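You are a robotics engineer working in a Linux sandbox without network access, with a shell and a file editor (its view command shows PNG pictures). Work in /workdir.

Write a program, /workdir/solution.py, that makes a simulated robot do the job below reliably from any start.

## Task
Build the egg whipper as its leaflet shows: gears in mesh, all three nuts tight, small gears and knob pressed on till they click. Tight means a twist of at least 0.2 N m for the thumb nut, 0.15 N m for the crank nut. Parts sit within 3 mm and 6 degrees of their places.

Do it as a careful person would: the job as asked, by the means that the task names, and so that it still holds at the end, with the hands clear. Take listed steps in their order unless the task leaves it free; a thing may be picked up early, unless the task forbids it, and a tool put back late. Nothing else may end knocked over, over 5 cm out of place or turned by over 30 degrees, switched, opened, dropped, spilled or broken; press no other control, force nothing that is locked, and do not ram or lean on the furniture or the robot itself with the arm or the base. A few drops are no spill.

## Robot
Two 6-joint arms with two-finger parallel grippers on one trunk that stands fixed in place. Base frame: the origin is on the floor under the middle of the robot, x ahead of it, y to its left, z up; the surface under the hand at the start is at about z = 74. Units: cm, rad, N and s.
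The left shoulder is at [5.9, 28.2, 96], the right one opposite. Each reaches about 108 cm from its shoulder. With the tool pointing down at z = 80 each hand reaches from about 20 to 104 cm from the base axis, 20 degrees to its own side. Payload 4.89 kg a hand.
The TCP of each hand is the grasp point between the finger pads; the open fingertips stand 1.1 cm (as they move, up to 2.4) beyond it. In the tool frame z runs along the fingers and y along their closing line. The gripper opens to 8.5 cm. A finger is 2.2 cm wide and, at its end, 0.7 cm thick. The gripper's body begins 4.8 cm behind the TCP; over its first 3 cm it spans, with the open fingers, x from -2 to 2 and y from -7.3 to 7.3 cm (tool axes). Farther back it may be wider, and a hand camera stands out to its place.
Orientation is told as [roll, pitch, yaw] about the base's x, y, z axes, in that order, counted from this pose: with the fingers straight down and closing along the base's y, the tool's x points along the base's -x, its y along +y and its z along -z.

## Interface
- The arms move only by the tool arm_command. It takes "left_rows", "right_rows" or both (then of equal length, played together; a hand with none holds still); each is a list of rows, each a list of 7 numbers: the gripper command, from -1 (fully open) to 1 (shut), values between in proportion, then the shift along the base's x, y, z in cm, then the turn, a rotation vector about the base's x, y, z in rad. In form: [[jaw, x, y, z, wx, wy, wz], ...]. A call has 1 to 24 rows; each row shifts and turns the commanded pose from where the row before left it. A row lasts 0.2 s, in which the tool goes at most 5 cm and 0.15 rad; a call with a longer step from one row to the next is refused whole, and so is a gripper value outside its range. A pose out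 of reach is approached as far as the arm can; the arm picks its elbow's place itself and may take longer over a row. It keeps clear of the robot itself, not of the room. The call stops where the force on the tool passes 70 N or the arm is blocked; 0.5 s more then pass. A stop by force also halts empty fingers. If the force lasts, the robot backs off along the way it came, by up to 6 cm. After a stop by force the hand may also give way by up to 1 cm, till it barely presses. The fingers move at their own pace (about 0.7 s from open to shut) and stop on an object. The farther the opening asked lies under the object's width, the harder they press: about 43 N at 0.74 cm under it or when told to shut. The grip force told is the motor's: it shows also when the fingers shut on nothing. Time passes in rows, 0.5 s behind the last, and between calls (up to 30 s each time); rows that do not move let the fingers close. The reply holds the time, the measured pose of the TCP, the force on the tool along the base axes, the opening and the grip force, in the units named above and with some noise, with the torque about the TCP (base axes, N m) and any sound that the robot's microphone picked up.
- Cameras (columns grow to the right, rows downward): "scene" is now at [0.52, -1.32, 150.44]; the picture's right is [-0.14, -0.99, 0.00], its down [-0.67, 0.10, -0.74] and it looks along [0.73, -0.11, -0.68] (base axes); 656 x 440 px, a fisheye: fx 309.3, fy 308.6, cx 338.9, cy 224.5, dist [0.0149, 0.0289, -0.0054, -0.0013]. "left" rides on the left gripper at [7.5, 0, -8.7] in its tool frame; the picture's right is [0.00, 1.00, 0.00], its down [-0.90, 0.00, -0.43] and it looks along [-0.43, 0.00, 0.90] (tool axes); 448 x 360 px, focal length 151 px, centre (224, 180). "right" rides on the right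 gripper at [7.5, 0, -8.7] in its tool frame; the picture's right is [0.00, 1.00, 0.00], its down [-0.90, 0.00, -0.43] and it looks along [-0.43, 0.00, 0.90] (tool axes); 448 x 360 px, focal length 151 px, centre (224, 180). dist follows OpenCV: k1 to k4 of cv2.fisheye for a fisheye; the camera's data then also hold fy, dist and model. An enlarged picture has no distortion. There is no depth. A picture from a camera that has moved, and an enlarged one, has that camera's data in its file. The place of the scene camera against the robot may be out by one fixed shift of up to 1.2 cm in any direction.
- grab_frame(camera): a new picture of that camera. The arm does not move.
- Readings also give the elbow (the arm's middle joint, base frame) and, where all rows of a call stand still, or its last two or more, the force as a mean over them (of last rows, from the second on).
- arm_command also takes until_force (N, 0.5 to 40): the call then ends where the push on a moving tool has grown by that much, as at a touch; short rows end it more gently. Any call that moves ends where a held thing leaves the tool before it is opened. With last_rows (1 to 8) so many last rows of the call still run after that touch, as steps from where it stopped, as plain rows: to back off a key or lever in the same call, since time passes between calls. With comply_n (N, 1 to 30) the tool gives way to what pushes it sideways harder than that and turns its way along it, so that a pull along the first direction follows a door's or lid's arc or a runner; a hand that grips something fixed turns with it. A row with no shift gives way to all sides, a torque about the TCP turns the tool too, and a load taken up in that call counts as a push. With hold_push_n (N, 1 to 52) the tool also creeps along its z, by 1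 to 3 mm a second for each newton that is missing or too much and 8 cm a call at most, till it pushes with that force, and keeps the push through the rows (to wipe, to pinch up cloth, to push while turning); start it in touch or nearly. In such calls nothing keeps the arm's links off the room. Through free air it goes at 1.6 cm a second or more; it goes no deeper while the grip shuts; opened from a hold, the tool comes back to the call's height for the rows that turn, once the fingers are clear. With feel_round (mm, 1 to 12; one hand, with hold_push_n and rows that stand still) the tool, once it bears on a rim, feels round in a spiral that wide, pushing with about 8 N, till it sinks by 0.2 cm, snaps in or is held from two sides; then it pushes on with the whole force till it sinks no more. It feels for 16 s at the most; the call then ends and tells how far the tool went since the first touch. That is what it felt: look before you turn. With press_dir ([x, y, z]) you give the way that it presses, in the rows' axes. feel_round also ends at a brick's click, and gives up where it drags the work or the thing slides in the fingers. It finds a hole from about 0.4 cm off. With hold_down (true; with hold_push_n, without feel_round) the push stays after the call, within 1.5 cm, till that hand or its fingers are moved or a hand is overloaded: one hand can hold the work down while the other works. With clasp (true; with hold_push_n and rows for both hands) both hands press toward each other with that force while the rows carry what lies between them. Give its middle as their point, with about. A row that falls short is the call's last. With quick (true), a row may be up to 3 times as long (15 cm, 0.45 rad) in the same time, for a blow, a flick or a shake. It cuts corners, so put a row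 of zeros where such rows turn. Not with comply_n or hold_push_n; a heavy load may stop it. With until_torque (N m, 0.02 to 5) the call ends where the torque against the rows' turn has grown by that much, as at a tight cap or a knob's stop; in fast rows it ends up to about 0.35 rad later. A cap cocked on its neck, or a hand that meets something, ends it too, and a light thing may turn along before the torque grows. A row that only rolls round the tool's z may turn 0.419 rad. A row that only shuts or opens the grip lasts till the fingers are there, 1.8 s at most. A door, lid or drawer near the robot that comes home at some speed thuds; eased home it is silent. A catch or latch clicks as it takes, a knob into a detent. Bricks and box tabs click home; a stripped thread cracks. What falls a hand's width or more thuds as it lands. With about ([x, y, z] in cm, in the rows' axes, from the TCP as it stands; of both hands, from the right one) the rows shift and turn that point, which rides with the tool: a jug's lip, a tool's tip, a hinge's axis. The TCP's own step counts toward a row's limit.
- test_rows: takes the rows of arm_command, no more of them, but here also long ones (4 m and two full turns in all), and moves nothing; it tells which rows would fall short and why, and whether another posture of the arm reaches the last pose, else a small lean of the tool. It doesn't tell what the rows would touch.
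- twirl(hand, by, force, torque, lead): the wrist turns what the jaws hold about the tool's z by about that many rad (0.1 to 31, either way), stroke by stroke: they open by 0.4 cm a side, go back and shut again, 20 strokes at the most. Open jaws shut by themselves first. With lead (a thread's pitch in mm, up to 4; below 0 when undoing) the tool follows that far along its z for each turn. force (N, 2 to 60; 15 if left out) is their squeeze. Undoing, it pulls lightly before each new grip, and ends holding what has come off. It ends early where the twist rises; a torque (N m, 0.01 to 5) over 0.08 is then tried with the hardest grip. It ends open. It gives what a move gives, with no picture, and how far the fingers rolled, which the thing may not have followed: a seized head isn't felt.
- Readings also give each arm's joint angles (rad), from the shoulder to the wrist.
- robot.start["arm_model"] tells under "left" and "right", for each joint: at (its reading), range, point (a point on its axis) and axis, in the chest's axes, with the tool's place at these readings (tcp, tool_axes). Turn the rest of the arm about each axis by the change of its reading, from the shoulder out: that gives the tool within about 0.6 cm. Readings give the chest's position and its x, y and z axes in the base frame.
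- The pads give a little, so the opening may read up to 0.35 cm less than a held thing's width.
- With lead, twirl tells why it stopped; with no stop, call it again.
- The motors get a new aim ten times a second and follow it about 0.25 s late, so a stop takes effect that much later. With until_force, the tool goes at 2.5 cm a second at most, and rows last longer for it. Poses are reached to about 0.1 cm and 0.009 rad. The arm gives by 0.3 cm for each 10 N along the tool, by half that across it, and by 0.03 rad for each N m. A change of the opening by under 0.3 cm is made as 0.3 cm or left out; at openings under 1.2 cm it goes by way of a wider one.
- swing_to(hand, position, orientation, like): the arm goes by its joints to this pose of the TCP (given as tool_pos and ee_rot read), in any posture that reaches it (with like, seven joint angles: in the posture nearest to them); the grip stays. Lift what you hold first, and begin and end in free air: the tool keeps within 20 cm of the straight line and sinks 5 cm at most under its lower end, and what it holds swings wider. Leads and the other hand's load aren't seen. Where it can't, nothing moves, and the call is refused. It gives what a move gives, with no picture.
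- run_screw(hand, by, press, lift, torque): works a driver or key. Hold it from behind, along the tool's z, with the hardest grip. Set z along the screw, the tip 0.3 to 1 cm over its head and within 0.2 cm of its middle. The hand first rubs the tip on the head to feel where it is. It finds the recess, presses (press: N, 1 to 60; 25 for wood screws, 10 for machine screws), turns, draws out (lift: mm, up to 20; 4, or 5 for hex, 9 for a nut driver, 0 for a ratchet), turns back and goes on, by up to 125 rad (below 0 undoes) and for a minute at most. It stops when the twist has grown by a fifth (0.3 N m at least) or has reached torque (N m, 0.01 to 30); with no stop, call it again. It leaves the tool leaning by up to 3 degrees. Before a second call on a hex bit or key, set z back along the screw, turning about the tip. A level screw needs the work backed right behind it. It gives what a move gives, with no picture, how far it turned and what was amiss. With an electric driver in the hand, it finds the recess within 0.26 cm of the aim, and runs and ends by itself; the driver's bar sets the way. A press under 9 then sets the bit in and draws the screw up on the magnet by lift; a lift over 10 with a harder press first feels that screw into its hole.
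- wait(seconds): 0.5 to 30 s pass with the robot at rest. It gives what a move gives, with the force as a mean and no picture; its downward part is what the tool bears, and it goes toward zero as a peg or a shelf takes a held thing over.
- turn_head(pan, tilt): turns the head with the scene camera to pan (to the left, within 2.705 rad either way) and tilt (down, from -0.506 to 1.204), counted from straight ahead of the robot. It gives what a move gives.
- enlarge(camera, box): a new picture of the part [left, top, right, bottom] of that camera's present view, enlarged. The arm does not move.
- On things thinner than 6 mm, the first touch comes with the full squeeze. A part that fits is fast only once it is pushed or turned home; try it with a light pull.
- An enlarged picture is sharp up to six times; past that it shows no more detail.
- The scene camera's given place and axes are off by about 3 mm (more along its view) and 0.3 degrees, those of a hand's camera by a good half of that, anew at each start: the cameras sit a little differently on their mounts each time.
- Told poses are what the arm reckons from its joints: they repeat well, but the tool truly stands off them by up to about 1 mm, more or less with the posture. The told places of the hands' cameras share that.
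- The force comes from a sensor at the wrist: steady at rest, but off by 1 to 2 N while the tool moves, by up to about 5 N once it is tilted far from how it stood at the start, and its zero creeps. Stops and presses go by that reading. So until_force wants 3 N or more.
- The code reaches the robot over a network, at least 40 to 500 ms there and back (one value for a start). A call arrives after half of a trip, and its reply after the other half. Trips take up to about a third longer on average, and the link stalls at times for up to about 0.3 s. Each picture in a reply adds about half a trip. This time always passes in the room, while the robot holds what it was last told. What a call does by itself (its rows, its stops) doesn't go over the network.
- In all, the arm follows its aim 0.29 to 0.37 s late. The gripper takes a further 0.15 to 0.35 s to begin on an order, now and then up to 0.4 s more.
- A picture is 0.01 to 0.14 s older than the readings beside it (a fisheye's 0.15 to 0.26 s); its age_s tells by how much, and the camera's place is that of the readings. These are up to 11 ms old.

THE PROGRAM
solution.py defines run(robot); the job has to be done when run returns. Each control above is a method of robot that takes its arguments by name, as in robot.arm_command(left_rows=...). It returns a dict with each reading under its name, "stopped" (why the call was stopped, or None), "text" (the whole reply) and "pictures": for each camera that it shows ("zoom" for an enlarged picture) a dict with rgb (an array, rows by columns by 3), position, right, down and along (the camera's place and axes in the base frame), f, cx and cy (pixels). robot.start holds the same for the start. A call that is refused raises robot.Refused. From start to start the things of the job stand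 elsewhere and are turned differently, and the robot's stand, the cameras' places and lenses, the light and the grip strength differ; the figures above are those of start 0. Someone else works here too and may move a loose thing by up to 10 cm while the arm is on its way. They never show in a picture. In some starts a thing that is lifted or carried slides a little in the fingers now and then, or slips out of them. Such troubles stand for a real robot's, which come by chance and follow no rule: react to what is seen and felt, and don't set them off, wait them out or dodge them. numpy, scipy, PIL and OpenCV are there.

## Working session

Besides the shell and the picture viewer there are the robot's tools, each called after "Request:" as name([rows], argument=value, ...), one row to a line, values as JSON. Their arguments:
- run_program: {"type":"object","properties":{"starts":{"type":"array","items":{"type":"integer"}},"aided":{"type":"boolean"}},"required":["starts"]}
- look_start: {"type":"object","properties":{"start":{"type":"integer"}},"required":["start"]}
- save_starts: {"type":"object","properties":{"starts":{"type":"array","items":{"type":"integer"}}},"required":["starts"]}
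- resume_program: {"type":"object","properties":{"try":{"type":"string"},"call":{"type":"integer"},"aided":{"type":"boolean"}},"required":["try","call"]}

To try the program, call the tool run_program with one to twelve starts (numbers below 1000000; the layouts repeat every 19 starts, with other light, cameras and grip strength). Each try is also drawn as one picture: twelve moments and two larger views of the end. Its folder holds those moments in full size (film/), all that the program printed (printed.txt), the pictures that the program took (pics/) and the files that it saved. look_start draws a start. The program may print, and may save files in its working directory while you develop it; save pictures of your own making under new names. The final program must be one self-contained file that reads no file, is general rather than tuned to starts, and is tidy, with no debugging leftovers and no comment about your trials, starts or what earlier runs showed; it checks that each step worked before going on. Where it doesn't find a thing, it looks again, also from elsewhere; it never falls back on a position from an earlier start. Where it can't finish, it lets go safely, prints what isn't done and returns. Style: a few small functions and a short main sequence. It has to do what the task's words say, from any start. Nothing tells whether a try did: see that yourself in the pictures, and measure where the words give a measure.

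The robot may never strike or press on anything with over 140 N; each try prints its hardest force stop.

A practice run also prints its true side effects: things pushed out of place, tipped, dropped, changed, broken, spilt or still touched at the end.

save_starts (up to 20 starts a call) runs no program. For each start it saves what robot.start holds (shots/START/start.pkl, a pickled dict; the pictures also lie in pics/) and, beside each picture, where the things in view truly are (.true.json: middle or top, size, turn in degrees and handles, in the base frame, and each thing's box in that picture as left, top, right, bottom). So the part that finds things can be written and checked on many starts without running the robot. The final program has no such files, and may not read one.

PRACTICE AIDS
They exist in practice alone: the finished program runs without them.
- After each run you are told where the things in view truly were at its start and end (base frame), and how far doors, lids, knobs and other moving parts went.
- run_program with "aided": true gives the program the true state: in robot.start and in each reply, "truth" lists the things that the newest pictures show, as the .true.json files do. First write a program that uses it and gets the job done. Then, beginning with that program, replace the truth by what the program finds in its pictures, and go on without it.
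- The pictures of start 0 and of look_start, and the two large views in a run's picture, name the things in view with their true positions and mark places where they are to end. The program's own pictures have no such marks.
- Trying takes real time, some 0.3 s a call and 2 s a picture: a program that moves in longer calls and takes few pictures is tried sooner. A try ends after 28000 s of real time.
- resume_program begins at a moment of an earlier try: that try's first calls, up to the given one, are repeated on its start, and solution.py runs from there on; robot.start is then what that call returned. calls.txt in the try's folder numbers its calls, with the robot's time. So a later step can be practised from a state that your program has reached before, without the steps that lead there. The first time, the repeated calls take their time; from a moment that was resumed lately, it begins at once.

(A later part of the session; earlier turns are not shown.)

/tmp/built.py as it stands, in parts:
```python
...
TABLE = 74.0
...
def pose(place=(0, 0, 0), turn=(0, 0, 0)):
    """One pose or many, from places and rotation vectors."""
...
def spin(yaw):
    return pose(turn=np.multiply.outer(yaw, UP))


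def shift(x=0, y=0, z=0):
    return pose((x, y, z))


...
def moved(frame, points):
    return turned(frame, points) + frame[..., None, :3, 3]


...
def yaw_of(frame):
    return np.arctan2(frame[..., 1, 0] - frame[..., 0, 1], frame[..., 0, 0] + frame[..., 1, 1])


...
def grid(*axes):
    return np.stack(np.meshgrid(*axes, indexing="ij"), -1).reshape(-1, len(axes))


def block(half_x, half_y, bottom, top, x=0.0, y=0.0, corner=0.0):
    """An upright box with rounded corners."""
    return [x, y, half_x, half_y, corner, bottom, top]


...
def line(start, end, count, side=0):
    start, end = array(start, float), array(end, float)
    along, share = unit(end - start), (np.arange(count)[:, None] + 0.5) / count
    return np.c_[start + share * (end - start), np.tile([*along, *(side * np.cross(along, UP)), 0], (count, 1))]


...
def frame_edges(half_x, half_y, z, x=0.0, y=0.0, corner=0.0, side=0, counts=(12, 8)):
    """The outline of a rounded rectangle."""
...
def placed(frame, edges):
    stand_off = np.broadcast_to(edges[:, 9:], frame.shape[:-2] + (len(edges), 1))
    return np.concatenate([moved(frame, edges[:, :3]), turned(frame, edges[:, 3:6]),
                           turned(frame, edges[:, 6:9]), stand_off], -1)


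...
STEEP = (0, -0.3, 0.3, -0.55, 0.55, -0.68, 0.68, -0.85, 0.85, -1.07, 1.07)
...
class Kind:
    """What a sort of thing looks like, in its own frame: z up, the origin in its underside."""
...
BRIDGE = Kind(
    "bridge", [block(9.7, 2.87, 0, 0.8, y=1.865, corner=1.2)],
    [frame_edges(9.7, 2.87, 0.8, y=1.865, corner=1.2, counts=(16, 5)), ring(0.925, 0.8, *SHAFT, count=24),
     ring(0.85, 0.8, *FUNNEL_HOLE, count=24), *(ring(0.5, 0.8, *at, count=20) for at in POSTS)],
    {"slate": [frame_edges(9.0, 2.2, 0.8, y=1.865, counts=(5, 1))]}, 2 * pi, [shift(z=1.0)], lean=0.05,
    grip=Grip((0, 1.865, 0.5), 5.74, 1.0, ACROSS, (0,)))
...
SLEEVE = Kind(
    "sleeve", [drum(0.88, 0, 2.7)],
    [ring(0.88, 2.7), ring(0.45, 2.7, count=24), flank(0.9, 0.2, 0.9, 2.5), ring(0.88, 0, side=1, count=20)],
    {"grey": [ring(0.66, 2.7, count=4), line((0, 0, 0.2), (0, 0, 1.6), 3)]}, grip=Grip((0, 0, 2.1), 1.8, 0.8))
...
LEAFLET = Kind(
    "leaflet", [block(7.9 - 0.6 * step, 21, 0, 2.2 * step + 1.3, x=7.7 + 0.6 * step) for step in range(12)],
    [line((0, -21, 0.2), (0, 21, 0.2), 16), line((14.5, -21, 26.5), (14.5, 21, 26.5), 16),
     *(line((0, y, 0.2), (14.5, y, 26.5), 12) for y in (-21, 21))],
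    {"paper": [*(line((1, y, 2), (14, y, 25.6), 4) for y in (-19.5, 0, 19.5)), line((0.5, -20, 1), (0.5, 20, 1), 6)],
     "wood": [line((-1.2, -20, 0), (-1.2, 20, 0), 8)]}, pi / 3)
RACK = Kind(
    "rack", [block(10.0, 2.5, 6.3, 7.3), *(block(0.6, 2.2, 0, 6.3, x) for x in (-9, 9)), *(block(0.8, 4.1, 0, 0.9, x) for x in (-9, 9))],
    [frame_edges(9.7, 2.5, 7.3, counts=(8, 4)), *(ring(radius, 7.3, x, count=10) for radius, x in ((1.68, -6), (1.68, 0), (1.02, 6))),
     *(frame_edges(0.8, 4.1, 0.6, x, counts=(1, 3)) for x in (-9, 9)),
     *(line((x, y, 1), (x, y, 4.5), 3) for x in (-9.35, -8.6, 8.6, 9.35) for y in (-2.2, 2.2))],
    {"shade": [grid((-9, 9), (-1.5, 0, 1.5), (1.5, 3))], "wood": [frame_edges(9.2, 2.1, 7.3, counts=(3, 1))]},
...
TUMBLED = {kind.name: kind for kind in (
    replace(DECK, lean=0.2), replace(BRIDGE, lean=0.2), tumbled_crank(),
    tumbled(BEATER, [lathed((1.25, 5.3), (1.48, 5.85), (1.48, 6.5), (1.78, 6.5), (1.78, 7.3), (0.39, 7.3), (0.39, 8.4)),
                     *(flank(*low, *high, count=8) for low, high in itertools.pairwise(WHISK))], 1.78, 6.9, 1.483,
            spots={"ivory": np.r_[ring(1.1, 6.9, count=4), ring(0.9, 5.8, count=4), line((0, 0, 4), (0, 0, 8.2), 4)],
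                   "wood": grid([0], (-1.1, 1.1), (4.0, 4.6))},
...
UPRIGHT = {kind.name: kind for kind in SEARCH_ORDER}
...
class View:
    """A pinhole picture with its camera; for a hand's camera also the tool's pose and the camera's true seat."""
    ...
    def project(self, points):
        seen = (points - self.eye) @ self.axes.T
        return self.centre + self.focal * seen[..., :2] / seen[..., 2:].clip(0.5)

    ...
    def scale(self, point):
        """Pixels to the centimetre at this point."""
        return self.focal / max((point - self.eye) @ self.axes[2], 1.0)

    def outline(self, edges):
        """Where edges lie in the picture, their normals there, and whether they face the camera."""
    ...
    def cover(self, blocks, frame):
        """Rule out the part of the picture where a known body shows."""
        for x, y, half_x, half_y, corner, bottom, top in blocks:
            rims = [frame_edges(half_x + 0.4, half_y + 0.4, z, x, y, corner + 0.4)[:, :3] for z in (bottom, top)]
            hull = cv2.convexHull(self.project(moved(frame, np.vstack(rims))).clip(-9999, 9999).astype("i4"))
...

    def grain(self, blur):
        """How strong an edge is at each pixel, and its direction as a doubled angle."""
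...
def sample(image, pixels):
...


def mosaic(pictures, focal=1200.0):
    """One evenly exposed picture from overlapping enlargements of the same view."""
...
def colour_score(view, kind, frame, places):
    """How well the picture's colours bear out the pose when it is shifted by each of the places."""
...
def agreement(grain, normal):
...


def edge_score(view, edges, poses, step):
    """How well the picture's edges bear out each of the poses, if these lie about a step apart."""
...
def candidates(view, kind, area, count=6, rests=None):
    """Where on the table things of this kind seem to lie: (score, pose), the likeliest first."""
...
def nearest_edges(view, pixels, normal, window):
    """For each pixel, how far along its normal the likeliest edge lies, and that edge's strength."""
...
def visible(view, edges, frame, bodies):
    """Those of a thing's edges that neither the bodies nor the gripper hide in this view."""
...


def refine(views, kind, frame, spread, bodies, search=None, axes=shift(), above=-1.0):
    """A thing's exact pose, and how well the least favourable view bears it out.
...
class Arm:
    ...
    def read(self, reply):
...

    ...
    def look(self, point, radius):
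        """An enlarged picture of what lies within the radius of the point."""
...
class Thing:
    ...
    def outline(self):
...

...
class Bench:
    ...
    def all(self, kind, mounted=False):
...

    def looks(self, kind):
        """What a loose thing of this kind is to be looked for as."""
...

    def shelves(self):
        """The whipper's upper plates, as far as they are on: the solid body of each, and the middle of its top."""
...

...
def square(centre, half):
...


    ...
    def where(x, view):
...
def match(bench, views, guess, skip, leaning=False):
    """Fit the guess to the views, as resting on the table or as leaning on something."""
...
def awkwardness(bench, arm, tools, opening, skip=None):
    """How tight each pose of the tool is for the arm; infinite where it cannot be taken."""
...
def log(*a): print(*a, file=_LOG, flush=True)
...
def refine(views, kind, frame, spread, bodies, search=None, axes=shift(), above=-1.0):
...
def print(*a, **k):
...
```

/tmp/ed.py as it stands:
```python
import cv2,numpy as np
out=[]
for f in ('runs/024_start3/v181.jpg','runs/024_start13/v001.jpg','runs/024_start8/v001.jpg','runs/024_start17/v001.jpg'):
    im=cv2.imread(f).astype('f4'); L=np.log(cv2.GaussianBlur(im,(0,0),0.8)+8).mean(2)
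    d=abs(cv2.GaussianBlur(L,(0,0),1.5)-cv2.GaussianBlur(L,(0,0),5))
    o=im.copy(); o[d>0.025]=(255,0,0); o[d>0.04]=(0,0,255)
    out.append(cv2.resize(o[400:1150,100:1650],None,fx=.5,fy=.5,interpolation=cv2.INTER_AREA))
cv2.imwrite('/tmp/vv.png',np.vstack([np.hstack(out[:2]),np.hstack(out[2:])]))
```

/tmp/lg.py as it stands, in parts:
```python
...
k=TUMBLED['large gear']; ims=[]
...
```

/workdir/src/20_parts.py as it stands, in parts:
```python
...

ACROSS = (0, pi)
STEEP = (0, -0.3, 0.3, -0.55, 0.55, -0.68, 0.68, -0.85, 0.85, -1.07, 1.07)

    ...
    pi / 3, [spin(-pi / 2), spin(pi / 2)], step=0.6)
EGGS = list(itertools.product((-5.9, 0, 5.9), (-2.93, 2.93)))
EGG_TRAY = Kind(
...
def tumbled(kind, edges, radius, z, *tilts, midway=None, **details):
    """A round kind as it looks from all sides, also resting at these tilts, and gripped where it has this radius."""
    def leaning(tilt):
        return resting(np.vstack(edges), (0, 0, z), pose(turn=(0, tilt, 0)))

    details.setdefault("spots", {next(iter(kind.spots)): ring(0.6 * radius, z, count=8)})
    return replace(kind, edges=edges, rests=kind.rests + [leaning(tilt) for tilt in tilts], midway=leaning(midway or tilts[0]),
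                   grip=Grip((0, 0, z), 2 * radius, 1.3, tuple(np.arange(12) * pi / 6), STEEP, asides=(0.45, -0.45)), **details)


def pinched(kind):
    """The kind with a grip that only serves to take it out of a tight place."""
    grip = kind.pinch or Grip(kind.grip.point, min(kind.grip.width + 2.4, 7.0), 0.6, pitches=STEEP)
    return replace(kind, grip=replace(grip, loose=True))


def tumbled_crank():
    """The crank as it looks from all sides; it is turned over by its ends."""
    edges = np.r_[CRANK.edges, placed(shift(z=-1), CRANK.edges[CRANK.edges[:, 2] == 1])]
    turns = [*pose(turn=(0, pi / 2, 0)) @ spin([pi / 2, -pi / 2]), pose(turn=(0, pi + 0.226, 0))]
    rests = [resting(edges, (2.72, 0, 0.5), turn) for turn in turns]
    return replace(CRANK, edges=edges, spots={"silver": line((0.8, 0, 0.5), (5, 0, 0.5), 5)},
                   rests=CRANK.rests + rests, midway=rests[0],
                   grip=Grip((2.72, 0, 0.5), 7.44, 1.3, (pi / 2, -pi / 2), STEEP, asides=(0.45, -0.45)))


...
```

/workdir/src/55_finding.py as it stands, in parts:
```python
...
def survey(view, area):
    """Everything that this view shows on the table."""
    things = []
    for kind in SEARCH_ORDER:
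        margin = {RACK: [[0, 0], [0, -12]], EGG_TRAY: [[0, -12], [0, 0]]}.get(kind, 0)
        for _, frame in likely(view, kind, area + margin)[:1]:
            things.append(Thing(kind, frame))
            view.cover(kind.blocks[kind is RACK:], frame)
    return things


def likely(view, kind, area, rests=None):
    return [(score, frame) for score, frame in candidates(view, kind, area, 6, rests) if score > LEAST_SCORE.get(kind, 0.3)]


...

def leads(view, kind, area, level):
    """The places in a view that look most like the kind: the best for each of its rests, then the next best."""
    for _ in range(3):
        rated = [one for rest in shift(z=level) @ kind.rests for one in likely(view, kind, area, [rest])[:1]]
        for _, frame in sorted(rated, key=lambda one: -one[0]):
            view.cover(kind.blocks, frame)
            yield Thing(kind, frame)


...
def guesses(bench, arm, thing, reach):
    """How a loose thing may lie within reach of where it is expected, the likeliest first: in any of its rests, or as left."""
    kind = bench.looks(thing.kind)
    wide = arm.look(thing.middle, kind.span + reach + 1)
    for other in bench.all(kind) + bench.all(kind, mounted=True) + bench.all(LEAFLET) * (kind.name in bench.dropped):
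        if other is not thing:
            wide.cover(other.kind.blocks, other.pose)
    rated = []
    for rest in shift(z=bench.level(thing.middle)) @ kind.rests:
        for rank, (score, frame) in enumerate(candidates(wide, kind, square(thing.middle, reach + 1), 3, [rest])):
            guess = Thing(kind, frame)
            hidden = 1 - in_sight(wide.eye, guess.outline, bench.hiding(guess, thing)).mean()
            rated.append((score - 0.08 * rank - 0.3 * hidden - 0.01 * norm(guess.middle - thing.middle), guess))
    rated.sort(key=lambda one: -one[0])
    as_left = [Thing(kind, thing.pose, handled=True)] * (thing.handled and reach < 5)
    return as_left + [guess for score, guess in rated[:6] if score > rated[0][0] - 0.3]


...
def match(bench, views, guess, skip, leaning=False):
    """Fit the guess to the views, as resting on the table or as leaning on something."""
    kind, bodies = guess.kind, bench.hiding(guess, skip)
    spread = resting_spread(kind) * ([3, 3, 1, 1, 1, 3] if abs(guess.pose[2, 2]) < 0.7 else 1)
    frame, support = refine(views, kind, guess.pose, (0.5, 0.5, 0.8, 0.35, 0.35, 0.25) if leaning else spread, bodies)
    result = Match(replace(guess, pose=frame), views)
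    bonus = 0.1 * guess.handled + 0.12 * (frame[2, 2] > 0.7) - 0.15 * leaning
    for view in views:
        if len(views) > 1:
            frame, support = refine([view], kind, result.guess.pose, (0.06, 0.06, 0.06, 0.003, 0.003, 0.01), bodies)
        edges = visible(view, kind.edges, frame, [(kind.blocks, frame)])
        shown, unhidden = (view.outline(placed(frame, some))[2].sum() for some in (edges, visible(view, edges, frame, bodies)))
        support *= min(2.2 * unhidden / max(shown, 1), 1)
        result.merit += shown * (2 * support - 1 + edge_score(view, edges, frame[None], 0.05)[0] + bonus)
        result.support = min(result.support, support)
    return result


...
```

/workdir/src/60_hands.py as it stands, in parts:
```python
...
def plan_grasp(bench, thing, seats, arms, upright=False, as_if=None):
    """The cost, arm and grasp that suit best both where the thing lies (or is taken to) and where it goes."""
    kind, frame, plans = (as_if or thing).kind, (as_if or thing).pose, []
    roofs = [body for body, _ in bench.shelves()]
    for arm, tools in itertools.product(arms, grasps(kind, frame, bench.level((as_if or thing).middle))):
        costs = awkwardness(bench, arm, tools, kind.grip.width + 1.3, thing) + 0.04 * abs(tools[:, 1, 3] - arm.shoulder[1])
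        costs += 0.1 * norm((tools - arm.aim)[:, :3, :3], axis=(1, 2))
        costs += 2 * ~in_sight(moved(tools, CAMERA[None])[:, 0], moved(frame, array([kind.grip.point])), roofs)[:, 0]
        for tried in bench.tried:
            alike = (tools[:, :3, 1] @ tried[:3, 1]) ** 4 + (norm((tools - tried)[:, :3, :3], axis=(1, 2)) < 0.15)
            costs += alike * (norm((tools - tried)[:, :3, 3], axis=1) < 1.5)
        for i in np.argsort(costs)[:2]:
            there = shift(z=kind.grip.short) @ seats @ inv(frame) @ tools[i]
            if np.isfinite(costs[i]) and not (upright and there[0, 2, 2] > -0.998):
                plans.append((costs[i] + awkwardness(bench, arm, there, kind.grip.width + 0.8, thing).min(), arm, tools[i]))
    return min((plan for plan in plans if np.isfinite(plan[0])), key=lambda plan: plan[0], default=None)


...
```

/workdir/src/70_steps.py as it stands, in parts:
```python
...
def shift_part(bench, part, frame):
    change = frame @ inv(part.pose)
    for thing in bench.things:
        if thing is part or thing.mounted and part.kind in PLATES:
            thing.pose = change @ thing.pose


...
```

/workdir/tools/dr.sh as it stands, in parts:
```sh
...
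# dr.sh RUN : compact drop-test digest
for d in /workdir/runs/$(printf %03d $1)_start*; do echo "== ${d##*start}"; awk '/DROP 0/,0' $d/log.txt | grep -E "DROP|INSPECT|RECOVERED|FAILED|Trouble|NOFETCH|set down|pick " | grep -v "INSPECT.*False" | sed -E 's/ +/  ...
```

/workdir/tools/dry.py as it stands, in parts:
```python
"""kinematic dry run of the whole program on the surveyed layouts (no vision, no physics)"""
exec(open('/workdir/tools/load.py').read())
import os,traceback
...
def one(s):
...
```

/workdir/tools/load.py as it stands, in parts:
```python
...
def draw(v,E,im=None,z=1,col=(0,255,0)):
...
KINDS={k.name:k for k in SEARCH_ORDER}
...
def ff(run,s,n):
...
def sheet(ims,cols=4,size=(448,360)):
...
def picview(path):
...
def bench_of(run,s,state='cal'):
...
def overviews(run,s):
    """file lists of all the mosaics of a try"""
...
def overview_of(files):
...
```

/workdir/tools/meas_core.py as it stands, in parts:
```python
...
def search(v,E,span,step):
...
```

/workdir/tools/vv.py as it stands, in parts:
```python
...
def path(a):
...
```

View /tmp/vv.png

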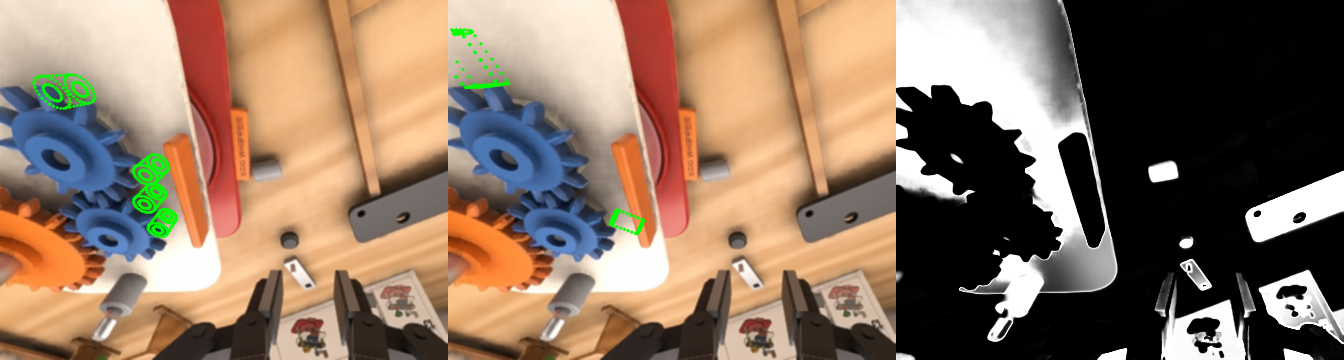

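```bash
cd /workdir; cat > tools/phantom.py <<'E'
"""labelled two-view fits of dropped things -> /tmp/ph.pkl"""
exec(open('/workdir/tools/load.py').read())
import re,os,ast
rows=[]
for d in sorted(glob.glob('/workdir/runs/039_*')+glob.glob('/workdir/runs/040_*')+glob.glob('/workdir/runs/03[12]_*')):
    if not os.path.exists(d+'/log.txt'): continue
    run,s=int(d.split('/')[-1][:3]),int(d.split('start')[-1]); pend=[]
    for L in open(d+'/log.txt'):
        m=re.match(r'  v(\d+) fit (.*) n=2 sup=([\d.]+)',L)
        if m: pend.append((int(m[1]),m[2],float(m[3])))
        if L.startswith(('-- step','  pick','  held')): pend=[]
        m=re.match(r'  INSPECT (.*) (True|False) \[(.*?)\] tilt (\d+) TRUE (.*)',L)
        if m:
            T=ast.literal_eval(m[5].strip())
            for n,name,sup in pend:
                if sup<0.45 or name!=m[1] or not T: continue
                rows.append((run,s,n,name,sup,T[0],m[2],[float(x) for x in m[3].split()]))
            pend=[]
out=[]
for run,s,n,name,sup,T,ok,at in rows:
    vs,_,fr,sp,bodies,F=ff(run,s,n); k=TUMBLED.get(name,KINDS[name])
    c=moved(F,array([[0,0,k.height/2]]))[0] if name!='crank' else moved(F,array([[2.72,0,1]]))[0]
    err=norm((c-array(T[0]))[:2]); tilt=np.degrees(np.arccos(F[2,2].clip(-1,1)))
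    chosen=ok=='True' and norm(F[:3,3]-at)<0.01
    if not (chosen or err>3.5): continue
    feats=[]
    for v in vs:
        G,s1=refine([v],k,F,(0.06,0.06,0.06,0.003,0.003,0.01),bodies)
        e=visible(v,k.edges,G,[(k.blocks,G)]); e2=visible(v,e,G,bodies)
        shown,unh=(v.outline(placed(G,x))[2].sum() for x in (e,e2))
        px,nr,sh=v.outline(placed(G,e2)); px,nr=px[sh],nr[sh]
        if not len(px): feats.append([0]*6); continue
        sc=v.scale(G[:3,3]); width=max(1.5,0.06*sc); gap,st=nearest_edges(v,px,nr,width)
        ag=agreement(sample(v.grain(1),px+gap[:,None]*nr),nr); found=(abs(gap)<width)&(st>0)&(ag>0.03)
        w=1/np.exp(-0.5*(norm(px[:,None]-px,axis=2)/(0.15*sc))**2).sum(1)
        feats.append([s1*min(2.2*unh/max(shown,1),1),(found@w)/w.sum(),edge_score(v,e,G[None],0.05)[0],(ag*found)@w/w.sum(),unh/max(shown,1),colour_score(v,k,G,np.zeros((1,3)))[0]])
    out.append((run,s,n,name,err,tilt,T[1],chosen,array(feats)))
pickle.dump(out,open('/tmp/ph.pkl','wb')); print(len(out))
E
OMP_NUM_THREADS=1 python3 tools/phantom.py; cat > /tmp/a.py <<'E'
import pickle,numpy as np
np.set_printoptions(precision=2,suppress=True)
O=pickle.load(open('/tmp/ph.pkl','rb'))
print('TRUE (worst by each measure)')
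T=[o for o in O if o[4]<2 and o[7]]; P=[o for o in O if o[4]>3.5 and o[8][:,0].min()>0.45]
print(len(T),len(P))
for j,nm in enumerate(['sup','wsup','edge','wedge','unh','col']):
    print(nm,'true pct',np.percentile([o[8][:,j].min() for o in T],[0,2,5,10,25,50]),'phantom',np.percentile([o[8][:,j].min() for o in P],[50,75,90,100]))
for o in sorted(T,key=lambda o:o[8][:,1].min())[:10]: print('T',o[:4],'%.1f %.0f %s'%o[4:7],o[8].min(0))
for o in sorted(P,key=lambda o:-o[8][:,0].min())[:16]: print('P',o[:4],'%.1f %.0f'%o[4:6],o[7],o[8].min(0))
E
python3 /tmp/a.py
```

```text
237
TRUE (worst by each measure)
185 44
sup true pct [0.56 0.57 0.6  0.62 0.67 0.72] phantom [0.53 0.6  0.65 0.89]
wsup true pct [0.42 0.58 0.62 0.64 0.69 0.72] phantom [0.55 0.58 0.65 0.89]
edge true pct [0.25 0.35 0.4  0.43 0.47 0.51] phantom [0.2  0.25 0.66 0.94]
wedge true pct [0.19 0.42 0.43 0.46 0.49 0.51] phantom [0.26 0.36 0.51 0.89]
unh true pct [0.79 0.87 0.96 0.97 1.   1.  ] phantom [1. 1. 1. 1.]
col true pct [0.02 0.35 0.49 0.7  0.82 0.9 ] phantom [0.88 0.97 0.99 1.  ]
T (40, 9, 295, 'sleeve') 0.7 90 90 [0.58 0.42 0.25 0.19 1.   0.91]
T (39, 3, 176, 'large gear') 0.1 116 115 [0.58 0.54 0.29 0.35 1.   0.79]
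T (40, 1, 237, 'bridge') 1.8 7 180 [0.57 0.55 0.6  0.48 1.   0.83]
T (40, 1, 150, 'bridge') 1.9 1 180 [0.59 0.58 0.55 0.49 1.   0.66]
T (40, 1, 153, 'bridge') 1.9 1 180 [0.59 0.58 0.55 0.48 1.   0.66]
T (39, 17, 266, 'large gear') 0.1 116 115 [0.62 0.58 0.43 0.45 1.   1.  ]
T (39, 12, 119, 'large gear') 0.1 116 115 [0.66 0.6  0.43 0.42 1.   0.86]
T (39, 0, 340, 'large gear') 0.1 116 115 [0.61 0.6  0.49 0.46 1.   0.98]
T (39, 12, 238, 'large gear') 0.1 116 115 [0.59 0.61 0.5  0.43 1.   0.96]
T (40, 7, 192, 'large gear') 0.1 0 0 [0.56 0.62 0.4  0.43 1.   0.9 ]
P (40, 1, 323, 'bridge') 81.1 51 True [0.89 0.89 0.94 0.89 1.   0.47]
P (40, 1, 314, 'bridge') 81.6 45 True [0.7  0.64 0.68 0.51 1.   0.04]
P (40, 1, 317, 'bridge') 81.3 48 False [0.68 0.58 0.74 0.47 1.   0.09]
P (40, 1, 251, 'bridge') 4.2 0 True [0.65 0.68 0.58 0.62 1.   0.67]
P (40, 1, 254, 'bridge') 4.2 0 True [0.65 0.68 0.58 0.62 1.   0.67]
P (40, 1, 305, 'bridge') 81.8 45 True [0.65 0.58 0.66 0.51 1.   0.05]
P (40, 1, 302, 'bridge') 82.0 46 False [0.64 0.63 0.66 0.52 1.   0.11]
P (40, 4, 415, 'sleeve') 19.5 90 False [0.62 0.56 0.13 0.24 1.   0.18]
P (40, 4, 538, 'sleeve') 25.1 70 False [0.62 0.49 0.12 0.15 1.   0.87]
P (40, 4, 585, 'sleeve') 25.1 90 True [0.61 0.49 0.1  0.25 1.   0.75]
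P (40, 16, 389, 'thumb nut') 34.4 90 True [0.61 0.66 0.24 0.39 0.59 0.95]
P (40, 4, 421, 'sleeve') 19.4 110 False [0.59 0.57 0.15 0.26 0.97 0.19]
P (40, 4, 418, 'sleeve') 18.9 67 False [0.59 0.48 0.14 0.27 0.9  0.18]
P (40, 4, 412, 'sleeve') 19.0 90 True [0.59 0.55 0.13 0.22 1.   0.17]
P (40, 4, 594, 'sleeve') 25.4 114 False [0.58 0.57 0.14 0.26 1.   0.9 ]
P (40, 4, 728, 'sleeve') 25.4 100 True [0.57 0.46 0.09 0.15 1.   0.91]
```

```bash
cd /workdir; cat > /tmp/a.py <<'E'
exec(open('/workdir/tools/load.py').read())
import re,collections
D=collections.defaultdict(list)
for run,ss in ((38,range(111,121)),(35,range(101,111)),(40,(7,9,13,16))):
  for s in ss:
    last=None
    for L in open(f'/workdir/runs/{run:03d}_start{s}/log.txt'):
        m=re.match(r'  v(\d+) fit (.*) n=(\d) sup=([\d.]+)',L)
        if m and last=='pick' and m[3]=='2':
            vs,k,fr,sp,b,F=ff(run,s,int(m[1])); k=k if F[2,2]>.7 else TUMBLED.get(k.name,k)
            if float(m[4])>.5: D[k.name+('' if F[2,2]>.7 else '*')].append(min(edge_score(v,visible(v,k.edges,F,[(k.blocks,F)]),F[None],0.05)[0] for v in vs[:1]))
        if m: last=None
        if L.startswith('  pick'): last='pick'
for k,v in D.items(): print(k,len(v),np.percentile(v,[0,10,50]).round(2))
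O=pickle.load(open('/tmp/ph.pkl','rb'))
for o in O:
    if o[4]>3.5 and o[8][:,0].min()>.53 and o[8][:,2].min()>.2: print(o[:4],'%.1f %.0f'%o[4:6],o[7],o[8].min(0).round(2))
E
OMP_NUM_THREADS=1 python3 /tmp/a.py
```

```text
bowl 23 [0.63 0.76 0.92]
deck 24 [0.96 0.97 0.99]
beater 49 [0.45 0.8  0.89]
small gear 59 [0.6  0.82 0.9 ]
large gear 28 [0.48 0.54 0.58]
sleeve 49 [0.78 0.9  0.93]
bridge 22 [0.84 0.87 0.89]
thumb nut 52 [0.66 0.81 0.9 ]
crank 26 [0.79 0.82 0.88]
crank nut 23 [0.57 0.71 0.86]
knob* 40 [0.23 0.38 0.45]
knob 26 [0.28 0.3  0.39]
funnel 20 [0.89 0.92 0.96]
strainer 19 [0.65 0.83 0.91]
small gear* 2 [0.73 0.73 0.76]
large gear* 3 [0.46 0.47 0.52]
sleeve* 6 [0.58 0.58 0.61]
crank nut* 14 [0.58 0.6  0.66]
thumb nut* 5 [0.51 0.56 0.69]
crank* 1 [0.6 0.6 0.6]
(40, 1, 251, 'bridge') 4.2 0 True [0.65 0.68 0.58 0.62 1.   0.67]
(40, 1, 254, 'bridge') 4.2 0 True [0.65 0.68 0.58 0.62 1.   0.67]
(40, 1, 302, 'bridge') 82.0 46 False [0.64 0.63 0.66 0.52 1.   0.11]
(40, 1, 305, 'bridge') 81.8 45 True [0.65 0.58 0.66 0.51 1.   0.05]
(40, 1, 314, 'bridge') 81.6 45 True [0.7  0.64 0.68 0.51 1.   0.04]
(40, 1, 317, 'bridge') 81.3 48 False [0.68 0.58 0.74 0.47 1.   0.09]
(40, 1, 323, 'bridge') 81.1 51 True [0.89 0.89 0.94 0.89 1.   0.47]
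(40, 16, 279, 'thumb nut') 16.7 94 False [0.53 0.47 0.31 0.27 1.   1.  ]
(40, 16, 389, 'thumb nut') 34.4 90 True [0.61 0.66 0.24 0.39 0.59 0.95]
(40, 16, 452, 'thumb nut') 16.1 92 False [0.53 0.55 0.21 0.23 0.46 0.92]
(40, 16, 558, 'thumb nut') 18.7 94 False [0.55 0.6  0.22 0.26 0.56 1.  ]
(40, 4, 646, 'sleeve') 24.9 90 False [0.56 0.57 0.22 0.35 1.   0.96]
(40, 7, 307, 'sleeve') 8.0 90 False [0.53 0.45 0.66 0.35 0.88 0.98]
```

```bash
cd /workdir; cat > /tmp/a.py <<'E'
exec(open('/workdir/tools/load.py').read())
import re
ims=[]
for run,s,z in [(38,111,75.4),(38,116,75.4),(38,113,75.4)]:
    L=open(f'/workdir/runs/{run:03d}_start{s}/log.txt').read()
    n=int(re.search(r'pick \w+ bridge.*?v(\d+) fit bridge',L,re.S)[1]); vs,k,fr,sp,b,F=ff(run,s,n); print(F[:3,3])
    st=pickle.load(open(f'/workdir/runs/{run:03d}_start{s}/state_cal.pkl','rb'))
    f=overviews(run,s)[-1]; P=[picview(x.replace('.json','.png')) for x in f]
    for p in P: p.setdefault('f',p.get('fx'))
    v=View(mosaic(P),mount=st['head'])
    xs,ys=np.arange(-9,9,1/20),np.arange(7,-21,-1/20)
    Q=np.stack(list(np.meshgrid(xs,ys))+[np.zeros((len(ys),len(xs)))],-1).reshape(-1,3)
    W=moved(shift(*F[:2,3],z)@spin(yaw_of(F)),Q)
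    im=sample(v.rgb,v.project(W)).reshape(len(ys),len(xs),3).clip(0,255).astype('u1').copy()
    for x in range(-8,9): cv2.line(im,((x+9)*20,270),((x+9)*20,275+5*(x%2==0)),(0,0,255),1)
    for y in range(-20,7): cv2.line(im,(180,(7-y)*20),(185+8*(y%5==0),(7-y)*20),(0,0,255),1)
    ims.append(im)
sheet(ims,3,(360,560))
E
OMP_NUM_THREADS=1 python3 /tmp/a.py
```

```text
[72.553 17.23  75.445]
[77.119 16.433 75.333]
[65.453 12.611 75.342]
```

View /tmp/vv.png

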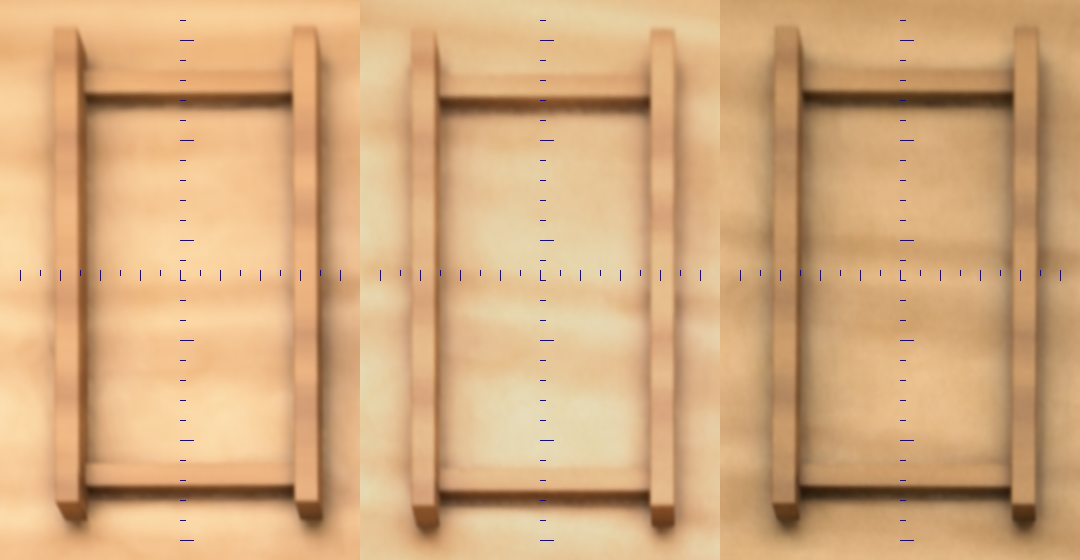

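```bash
cd /workdir; cp -r src /tmp/src_ctx13a; cat tools/ed.py | head -20; cat tools/dry.py; cat > /tmp/e.py <<'E'
exec(open('/workdir/tools/ed.py').read())
s1('20_parts','''EGGS = list(''','''STAND = Kind(       # in the frame of the bridge, which lies on it
    "stand", [*(block(0.6, 11.85, 0, 1.4, x, -6.25) for x in (-6, 6)), *(block(5.4, 0.6, 0, 0.7, y=y) for y in (-16.1, 3.6))],
    [*(frame_edges(0.6, 11.85, 1.4, x, -6.25, counts=(2, 20)) for x in (-6, 6)), line((-5, -16.7, 0.7), (5, -16.7, 0.7), 12)],
    {"wood": [grid((-6, 6), (-16, 4), [1.4])]})
EGGS = list(''')
s1('20_parts','''0.6, pitches=STEEP)
    return''','''0.6, pitches=STEEP, asides=EITHER_SIDE)
    return''')
s1('20_parts','''ACROSS = (0, pi)
''','''ACROSS, EITHER_SIDE = (0, pi), (0.45, -0.45)
''')
s1('20_parts','''pi / 6), STEEP, asides=(0.45, -0.45)), **details)''','''pi / 6), STEEP, asides=EITHER_SIDE), **details)''')
s1('20_parts','''-pi / 2), STEEP, asides=(0.45, -0.45)))''','''-pi / 2), STEEP, asides=EITHER_SIDE))''')
s1('55_finding','''            view.cover(kind.blocks[kind is RACK:], frame)
    return things
''','''            view.cover(kind.blocks[kind is RACK:], frame)
    for bridge in [thing.pose for thing in things if thing.kind is BRIDGE]:
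        frame, support = refine([view], STAND, shift(*bridge[:2, 3], TABLE) @ spin(yaw_of(bridge)),
                                (0.8, 0.8, 0.01, 0.002, 0.002, 0.05), [(thing.kind.blocks, thing.pose) for thing in things])
        things += [Thing(STAND, frame)] * (support > 0.4)
    return things
''')
s1('55_finding','''def leads(view''','''def rule_out(view, things, level):
    """Keep a search at this level off what the things hide."""
    for thing in things:
        view.cover([one for one in thing.kind.blocks if thing.pose[2, 3] + one[6] > TABLE + level + 0.2], thing.pose)


def leads(view''')
s1('55_finding','''        for thing in bench.things:
            if thing.mounted or thing.kind.grip:
                view.cover([one for one in thing.kind.blocks if thing.pose[2, 3] + one[6] > TABLE + level + 0.2], thing.pose)
''','''        rule_out(view, [thing for thing in bench.things if thing.mounted or thing.kind.grip], level)
''')
s1('55_finding','''    kind = bench.looks(thing.kind)
    wide = arm.look(thing.middle, kind.span + reach + 1)
    for other in bench.all(kind) + bench.all(kind, mounted=True) + bench.all(LEAFLET) * (kind.name in bench.dropped):
        if other is not thing:
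            wide.cover(other.kind.blocks, other.pose)
    rated = []
    for rest in shift(z=bench.level(thing.middle)) @ kind.rests:
''','''    def excludes(other):
        sure = other.mounted or other.kind.name == kind.name
        return other is not thing and (sure or kind.name in bench.dropped and (other.kind.grip or other.kind is LEAFLET))

    kind, level, rated = bench.looks(thing.kind), bench.level(thing.middle), []
    wide = arm.look(thing.middle, kind.span + reach + 1)
    rule_out(wide, filter(excludes, bench.things), level)
    for rest in shift(z=level) @ kind.rests:
''')
s1('55_finding','''        result.merit += shown * (2 * support - 1 + edge_score(view, edges, frame[None], 0.05)[0] + bonus)
        result.support = min(result.support, support)
''','''        sharpness = edge_score(view, edges, frame[None], 0.05)[0]
        faint = sharpness < 0.27 and len(views) > 1 and kind is not UPRIGHT[kind.name]
        result.merit += shown * (2 * support - 1 + sharpness + bonus)
        result.support = min(result.support, 0 if faint else support)
''')
s1('60_hands','''    roofs = [body for body, _ in bench.shelves()]
''','''    roofs = [body for body, _ in bench.shelves()]
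    openings = [kind.grip.width + 1.3] + [max(kind.grip.width - 2.4, 0)] * kind.grip.loose
''')
s1('60_hands','''        costs = awkwardness(bench, arm, tools, kind.grip.width + 1.3, thing) + 0.04 * abs(tools[:, 1, 3] - arm.shoulder[1])
        costs += 0.1 * norm((tools - arm.aim)[:, :3, :3], axis=(1, 2))
''','''        costs = np.max([awkwardness(bench, arm, tools, opening, thing) for opening in openings], 0)
        costs += 0.04 * abs(tools[:, 1, 3] - arm.shoulder[1]) + 0.1 * norm((tools - arm.aim)[:, :3, :3], axis=(1, 2))
''')
E
python3 /tmp/e.py
```

```text
def sub(p,*pairs):
    p='/workdir/'+p; s=open(p).read()
    for a,b in pairs:
        assert s.count(a)==1,(p,a,s.count(a)); s=s.replace(a,b)
    open(p,'w').write(s)
def between(p,a,b,new):
    p='/workdir/'+p; s=open(p).read(); i=s.index(a); j=s.index(b,i+1) if b else len(s)
    open(p,'w').write(s[:i]+new+s[j:])
def s1(name,a,b): sub('src/%s.py'%name,(a,b))
"""kinematic dry run of the whole program on the surveyed layouts (no vision, no physics)"""
exec(open('/workdir/tools/load.py').read())
import os,traceback
from multiprocessing import Pool
def things_of(s):
    f=f'/workdir/cache/things{s}.pkl'
    if not os.path.exists(f):
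        d=saved(s); v=View(mosaic([d['scene',i] for i in (4,1,0,2,3,5)])); A=table_extent(v); out=[(t.kind.name,t.pose) for t in survey(v,A)]
        pickle.dump((out,A),open(f,'wb'))
    return pickle.load(open(f,'rb'))
class R:
    class Refused(Exception): pass
    start={s+k:v for s,p in(('left',[69,28,104]),('right',[54,-27,108])) for k,v in (('_tool_pos',p),('_ee_rot',[0,0,0]),('_opening',8.5),('_contact_force',[0,0,0]),('_moment',[0,0,0]))}
ROWS=[0]
def follow(s,poses,**o):
    path=np.r_[[s.aim],poses]; assert norm(np.diff(path[:,:3,3],axis=0),axis=1).max()<5.01 and norm(turn_of(path[1:]@inv(path[:-1])),axis=1).max()<.151
    if not s.reaches(path[-1],1): print('  unreachable',s.side,path[-1,:3,3])
    ROWS[0]+=len(poses); s.aim=s.tool=path[-1]; s.opening=(1-s.jaw)*4.25 if not s.load else s.load.kind.grip.width; return {'stopped':None}
Arm.follow=follow; Arm.look=lambda *a:'view'; Arm.twirl=lambda s,*a,**k:{'stopped':'rose to the torque'}
def check_hold(arm,*a): arm.load.pose=arm.tool@arm.hold; arm.opening=arm.load.kind.grip.width
def refine(v,k,F,*a,**o): return F,1
def inspect(bench,arm,thing,tool):
    bench.go_over(arm, tool, thing.outline, thing); return 'view'
def turn_to_fit(*a): pass
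def press(b,a,s): pass
STEPS=[Step(s.kind,s.host,s.place,s.entry,s.marks,s.proud,press if s.finish and s.finish.__name__=='press' else s.finish,s.which,s.droop) for s in STEPS]
def lower_into(arm,seat,step): arm.move(shift(z=max(step.proud,arm.short()))@seat@inv(arm.hold)); return True
def set_down(bench,arm,places):
    place=best_seat(bench,arm,places); bench.travel(arm,shift(z=2.0)@place@inv(arm.hold)); arm.move(place@inv(arm.hold)); NOTE.append('relay(%s %d,%d->%d,%d %s)'%(arm.load.kind.name,*P0[0],*place[:2,3],'up' if place[2,2]>.7 else 'lying')); let_go(arm)
_pick=pick; P0=[0]; NOTE=[]
def pick(bench,arm,thing,tool,v):
    P0[0]=thing.pose[:2,3]; NOTE.append('%s%s'%(arm.side[0],'' if tool[2,2]<-.98 else '%.0f'%np.degrees(np.arccos(-tool[2,2])))); _pick(bench,arm,thing,tool,v)
_route=Bench.route; _M=list(MARGINS)
def route(b,arm,goal):
    for i,m in enumerate(_M):
        MARGINS[:]=[m]
        try: r=_route(b,arm,goal)
        except NoWay: continue
        if i>1: NOTE.append('<T%d>'%i)
        return r
    raise NoWay('no way')
Bench.route=route
def one(s):
    global overview
    cv2.setNumThreads(1); del NOTE[:]; t0=time.process_time(); ROWS[0]=0
    T,A=things_of(s); TS=pickle.load(open('/workdir/cache/truth_scene.pkl','rb'))[s]; b=Bench(R); b.area=A; b.first_view=None; t0=time.process_time()
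    d=saved(s); V=View(mosaic([d['scene',i] for i in (4,1,0,2,3,5)]))
    def overview(b):
        for a in b.arms: b.park(a)
        return V
    for k in dict.fromkeys(SEARCH_ORDER):
        tr=[F for n,F,_ in TS if n==k.name]; de=[F for n,F in T if n==k.name]
        use=tr+[F for F in de if not any(norm((F-G)[:2,3])<4 for G in tr)]
        b.things+=[Thing(k,F,k is BASE) for F in use[:SEARCH_ORDER.count(k)]]
    for st in STEPS:
        if not b.all(st.kind): NOTE.append('NO '+st.kind.name); b.things.append(Thing(st.kind,shift(40,30,74)@st.kind.rests[0]))
        try: mount(b,st)
        except Trouble as e: NOTE.append('\n  TROUBLE %s at %s: %s'%(st.kind.name,b.all(st.kind)[0].pose[:3,3],e)); break
        except Exception: NOTE.append(traceback.format_exc()); break
    return '%d cpu%.0f rows%d '%(s,time.process_time()-t0,ROWS[0])+' '.join(NOTE)
if __name__=='__main__':
    for r in Pool(2).imap(one,[int(a) for a in sys.argv[1:]] or range(19)): print(r,flush=True)
```

```bash
cd /workdir; cat > /tmp/a.py <<'E'
exec(open('/workdir/tools/load.py').read())
import re
p=picview('/workdir/runs/040_start4/pics/351_zoom.png'); p.setdefault('f',p.get('fx')); v=View(p)
b=bench_of(40,4,'s07'); k=TUMBLED['sleeve']; rule_out(v,[t for t in b.things if t.mounted or t.kind.grip and t.kind is not SLEEVE],0)
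for rest in k.rests:
    for sc,fr in candidates(v,k,square(array([51.8,7.2]),13),3,[rest]): print(round(sc,2),fr[:3,3],fr[:3,2])
for run,ss in ((38,range(111,121)),(35,range(101,111))):
  for s in ss:
    L=open(f'/workdir/runs/{run:03d}_start{s}/log.txt').read()
    m=re.search(r'pick \w+ bridge.*?v(\d+) fit bridge',L,re.S)
    if not m: continue
    F=ff(run,s,int(m[1]))[-1]
    st=pickle.load(open(f'/workdir/runs/{run:03d}_start{s}/state_cal.pkl','rb')); b=bench_of(run,s)
    v=overview_of(overviews(run,s)[0]); things=[Thing(t.kind,inv(st['head'])@t.pose) for t in b.things]
    for t in things: v.cover(t.kind.blocks[t.kind is RACK:],t.pose)
    bridge=[t.pose for t in things if t.kind is BRIDGE][0]; g=shift(*bridge[:2, 3], TABLE) @ spin(yaw_of(bridge))
    G,sup=refine([v], STAND, g,(0.8, 0.8, 0.01, 0.002, 0.002, 0.05), [(thing.kind.blocks, thing.pose) for thing in things])
    d=inv(F)@st['head']@G; e=inv(F)@st['head']@g
    print(s,'sup %.2f'%sup,d[:2,3].round(2),'%.3f'%yaw_of(d),' guess',e[:2,3].round(2),'%.3f'%yaw_of(e))
E
OMP_NUM_THREADS=1 python3 /tmp/a.py
```

```text
0.26 [58.489  9.404 74.   ] [0. 0. 1.]
0.26 [58.163  8.022 74.   ] [0. 0. 1.]
0.15 [59.496  9.038 74.   ] [0. 0. 1.]
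0.43 [57.281  8.704 74.88 ] [ 0.853 -0.522  0.   ]
0.4 [58.143  9.297 74.88 ] [ 0.983 -0.183  0.   ]
0.4 [59.753  7.466 74.88 ] [-0.895  0.445  0.   ]
111 sup 0.51 [ 0.25 -0.01] 0.002  guess [0.01 0.72] 0.002
112 sup 0.43 [-0.09  0.6 ] 0.001  guess [-0.26  0.65] -0.007
113 sup 0.58 [ 0.25 -0.07] -0.002  guess [ 0.27 -0.06] 0.021
115 sup 0.82 [-0.02  0.6 ] -0.003  guess [-0.09  1.17] 0.037
116 sup 0.93 [ 0.14 -0.21] -0.006  guess [0.08 0.04] -0.031
117 sup 0.46 [-0.1  0.6] -0.008  guess [-0.09  0.66] 0.008
118 sup 0.78 [0.2  0.06] -0.007  guess [ 0.25 -0.14] -0.018
119 sup 0.33 [ 0.1  -0.64] 0.007  guess [0.06 0.35] 0.026
120 sup 0.63 [-0.3  -0.36] -0.001  guess [-0.53  0.78] 0.017
101 sup 0.80 [ 0.02 -0.  ] 0.010  guess [-0.02  0.57] 0.003
102 sup 0.67 [-0.13  1.29] -0.003  guess [-0.4   1.08] 0.029
103 sup 0.25 [0.33 0.16] 0.004  guess [0.05 0.6 ] 0.001
104 sup 0.86 [0.02 0.06] -0.000  guess [0.01 0.14] 0.025
106 sup 0.93 [-0.19 -0.11] 0.006  guess [-0.23  0.27] 0.014
107 sup 0.65 [ 0.13 -0.01] -0.006  guess [-0.04  0.63] -0.039
108 sup 0.35 [ 0.05 -0.73] -0.003  guess [-0.03  0.07] -0.003
109 sup 0.92 [0.44 0.15] -0.009  guess [0.31 0.18] -0.026
110 sup 0.84 [-0.05 -0.13] 0.001  guess [-0.07 -0.05] -0.001
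```

```bash
cd /workdir; cat > /tmp/a.py <<'E'
exec(open('/workdir/tools/load.py').read())
p=picview('/workdir/runs/040_start4/pics/351_zoom.png'); p.setdefault('f',p.get('fx')); v=View(p)
b=bench_of(40,4,'s07'); k=TUMBLED['sleeve']; rule_out(v,[t for t in b.things if t.mounted or t.kind.grip and t.kind is not SLEEVE],0)
ims=[]
u=v.project(array([[58.5,8.6,74.9]]))[0].astype(int)
def crop(im,z=4): return im[z*(u[1]-36):z*(u[1]+36),z*(u[0]-45):z*(u[0]+45)]
for sc,fr in candidates(v,k,square(array([51.8,7.2]),13),3,[k.rests[1]])[:1]: ims.append(crop(draw(v,placed(fr,k.edges),z=4)))
best=[]
for yaw in np.arange(0,2*pi,.1):
    for x,y in grid(np.arange(57.5,59.6,.15),np.arange(7.6,9.7,.15)): best.append(shift(x,y,TABLE)@spin(yaw)@k.rests[1])
best=array(best); es=edge_score(v,k.edges,best,0.1); cs=colour_score(v,k,best,np.zeros(3)); i=(cs*(.15+es)).argmax(); print(es[i],cs[i],best[i][:3,2:].T)
ax=best[:,:2,2]; j=np.where(abs(ax@array([.45,.89]))>.97)[0]; j=j[(cs*(.15+es))[j].argmax()]; print(es[j],cs[j],best[j][:3,2:].T)
ims.append(crop(draw(v,placed(best[j],k.edges),z=4)))
ims.append(crop(cv2.resize(np.dstack([v.open*255]*3).astype('u1'),None,fx=4,fy=4)))
sheet(ims,3)
E
OMP_NUM_THREADS=1 python3 /tmp/a.py
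```

```text
0.2575400077690512 1.0 [[ 0.886 -0.465  0.   ]
 [57.355  8.677 74.88 ]]
0.251008363870474 0.940529 [[ 0.454  0.891  0.   ]
 [57.788  7.447 74.88 ]]
```

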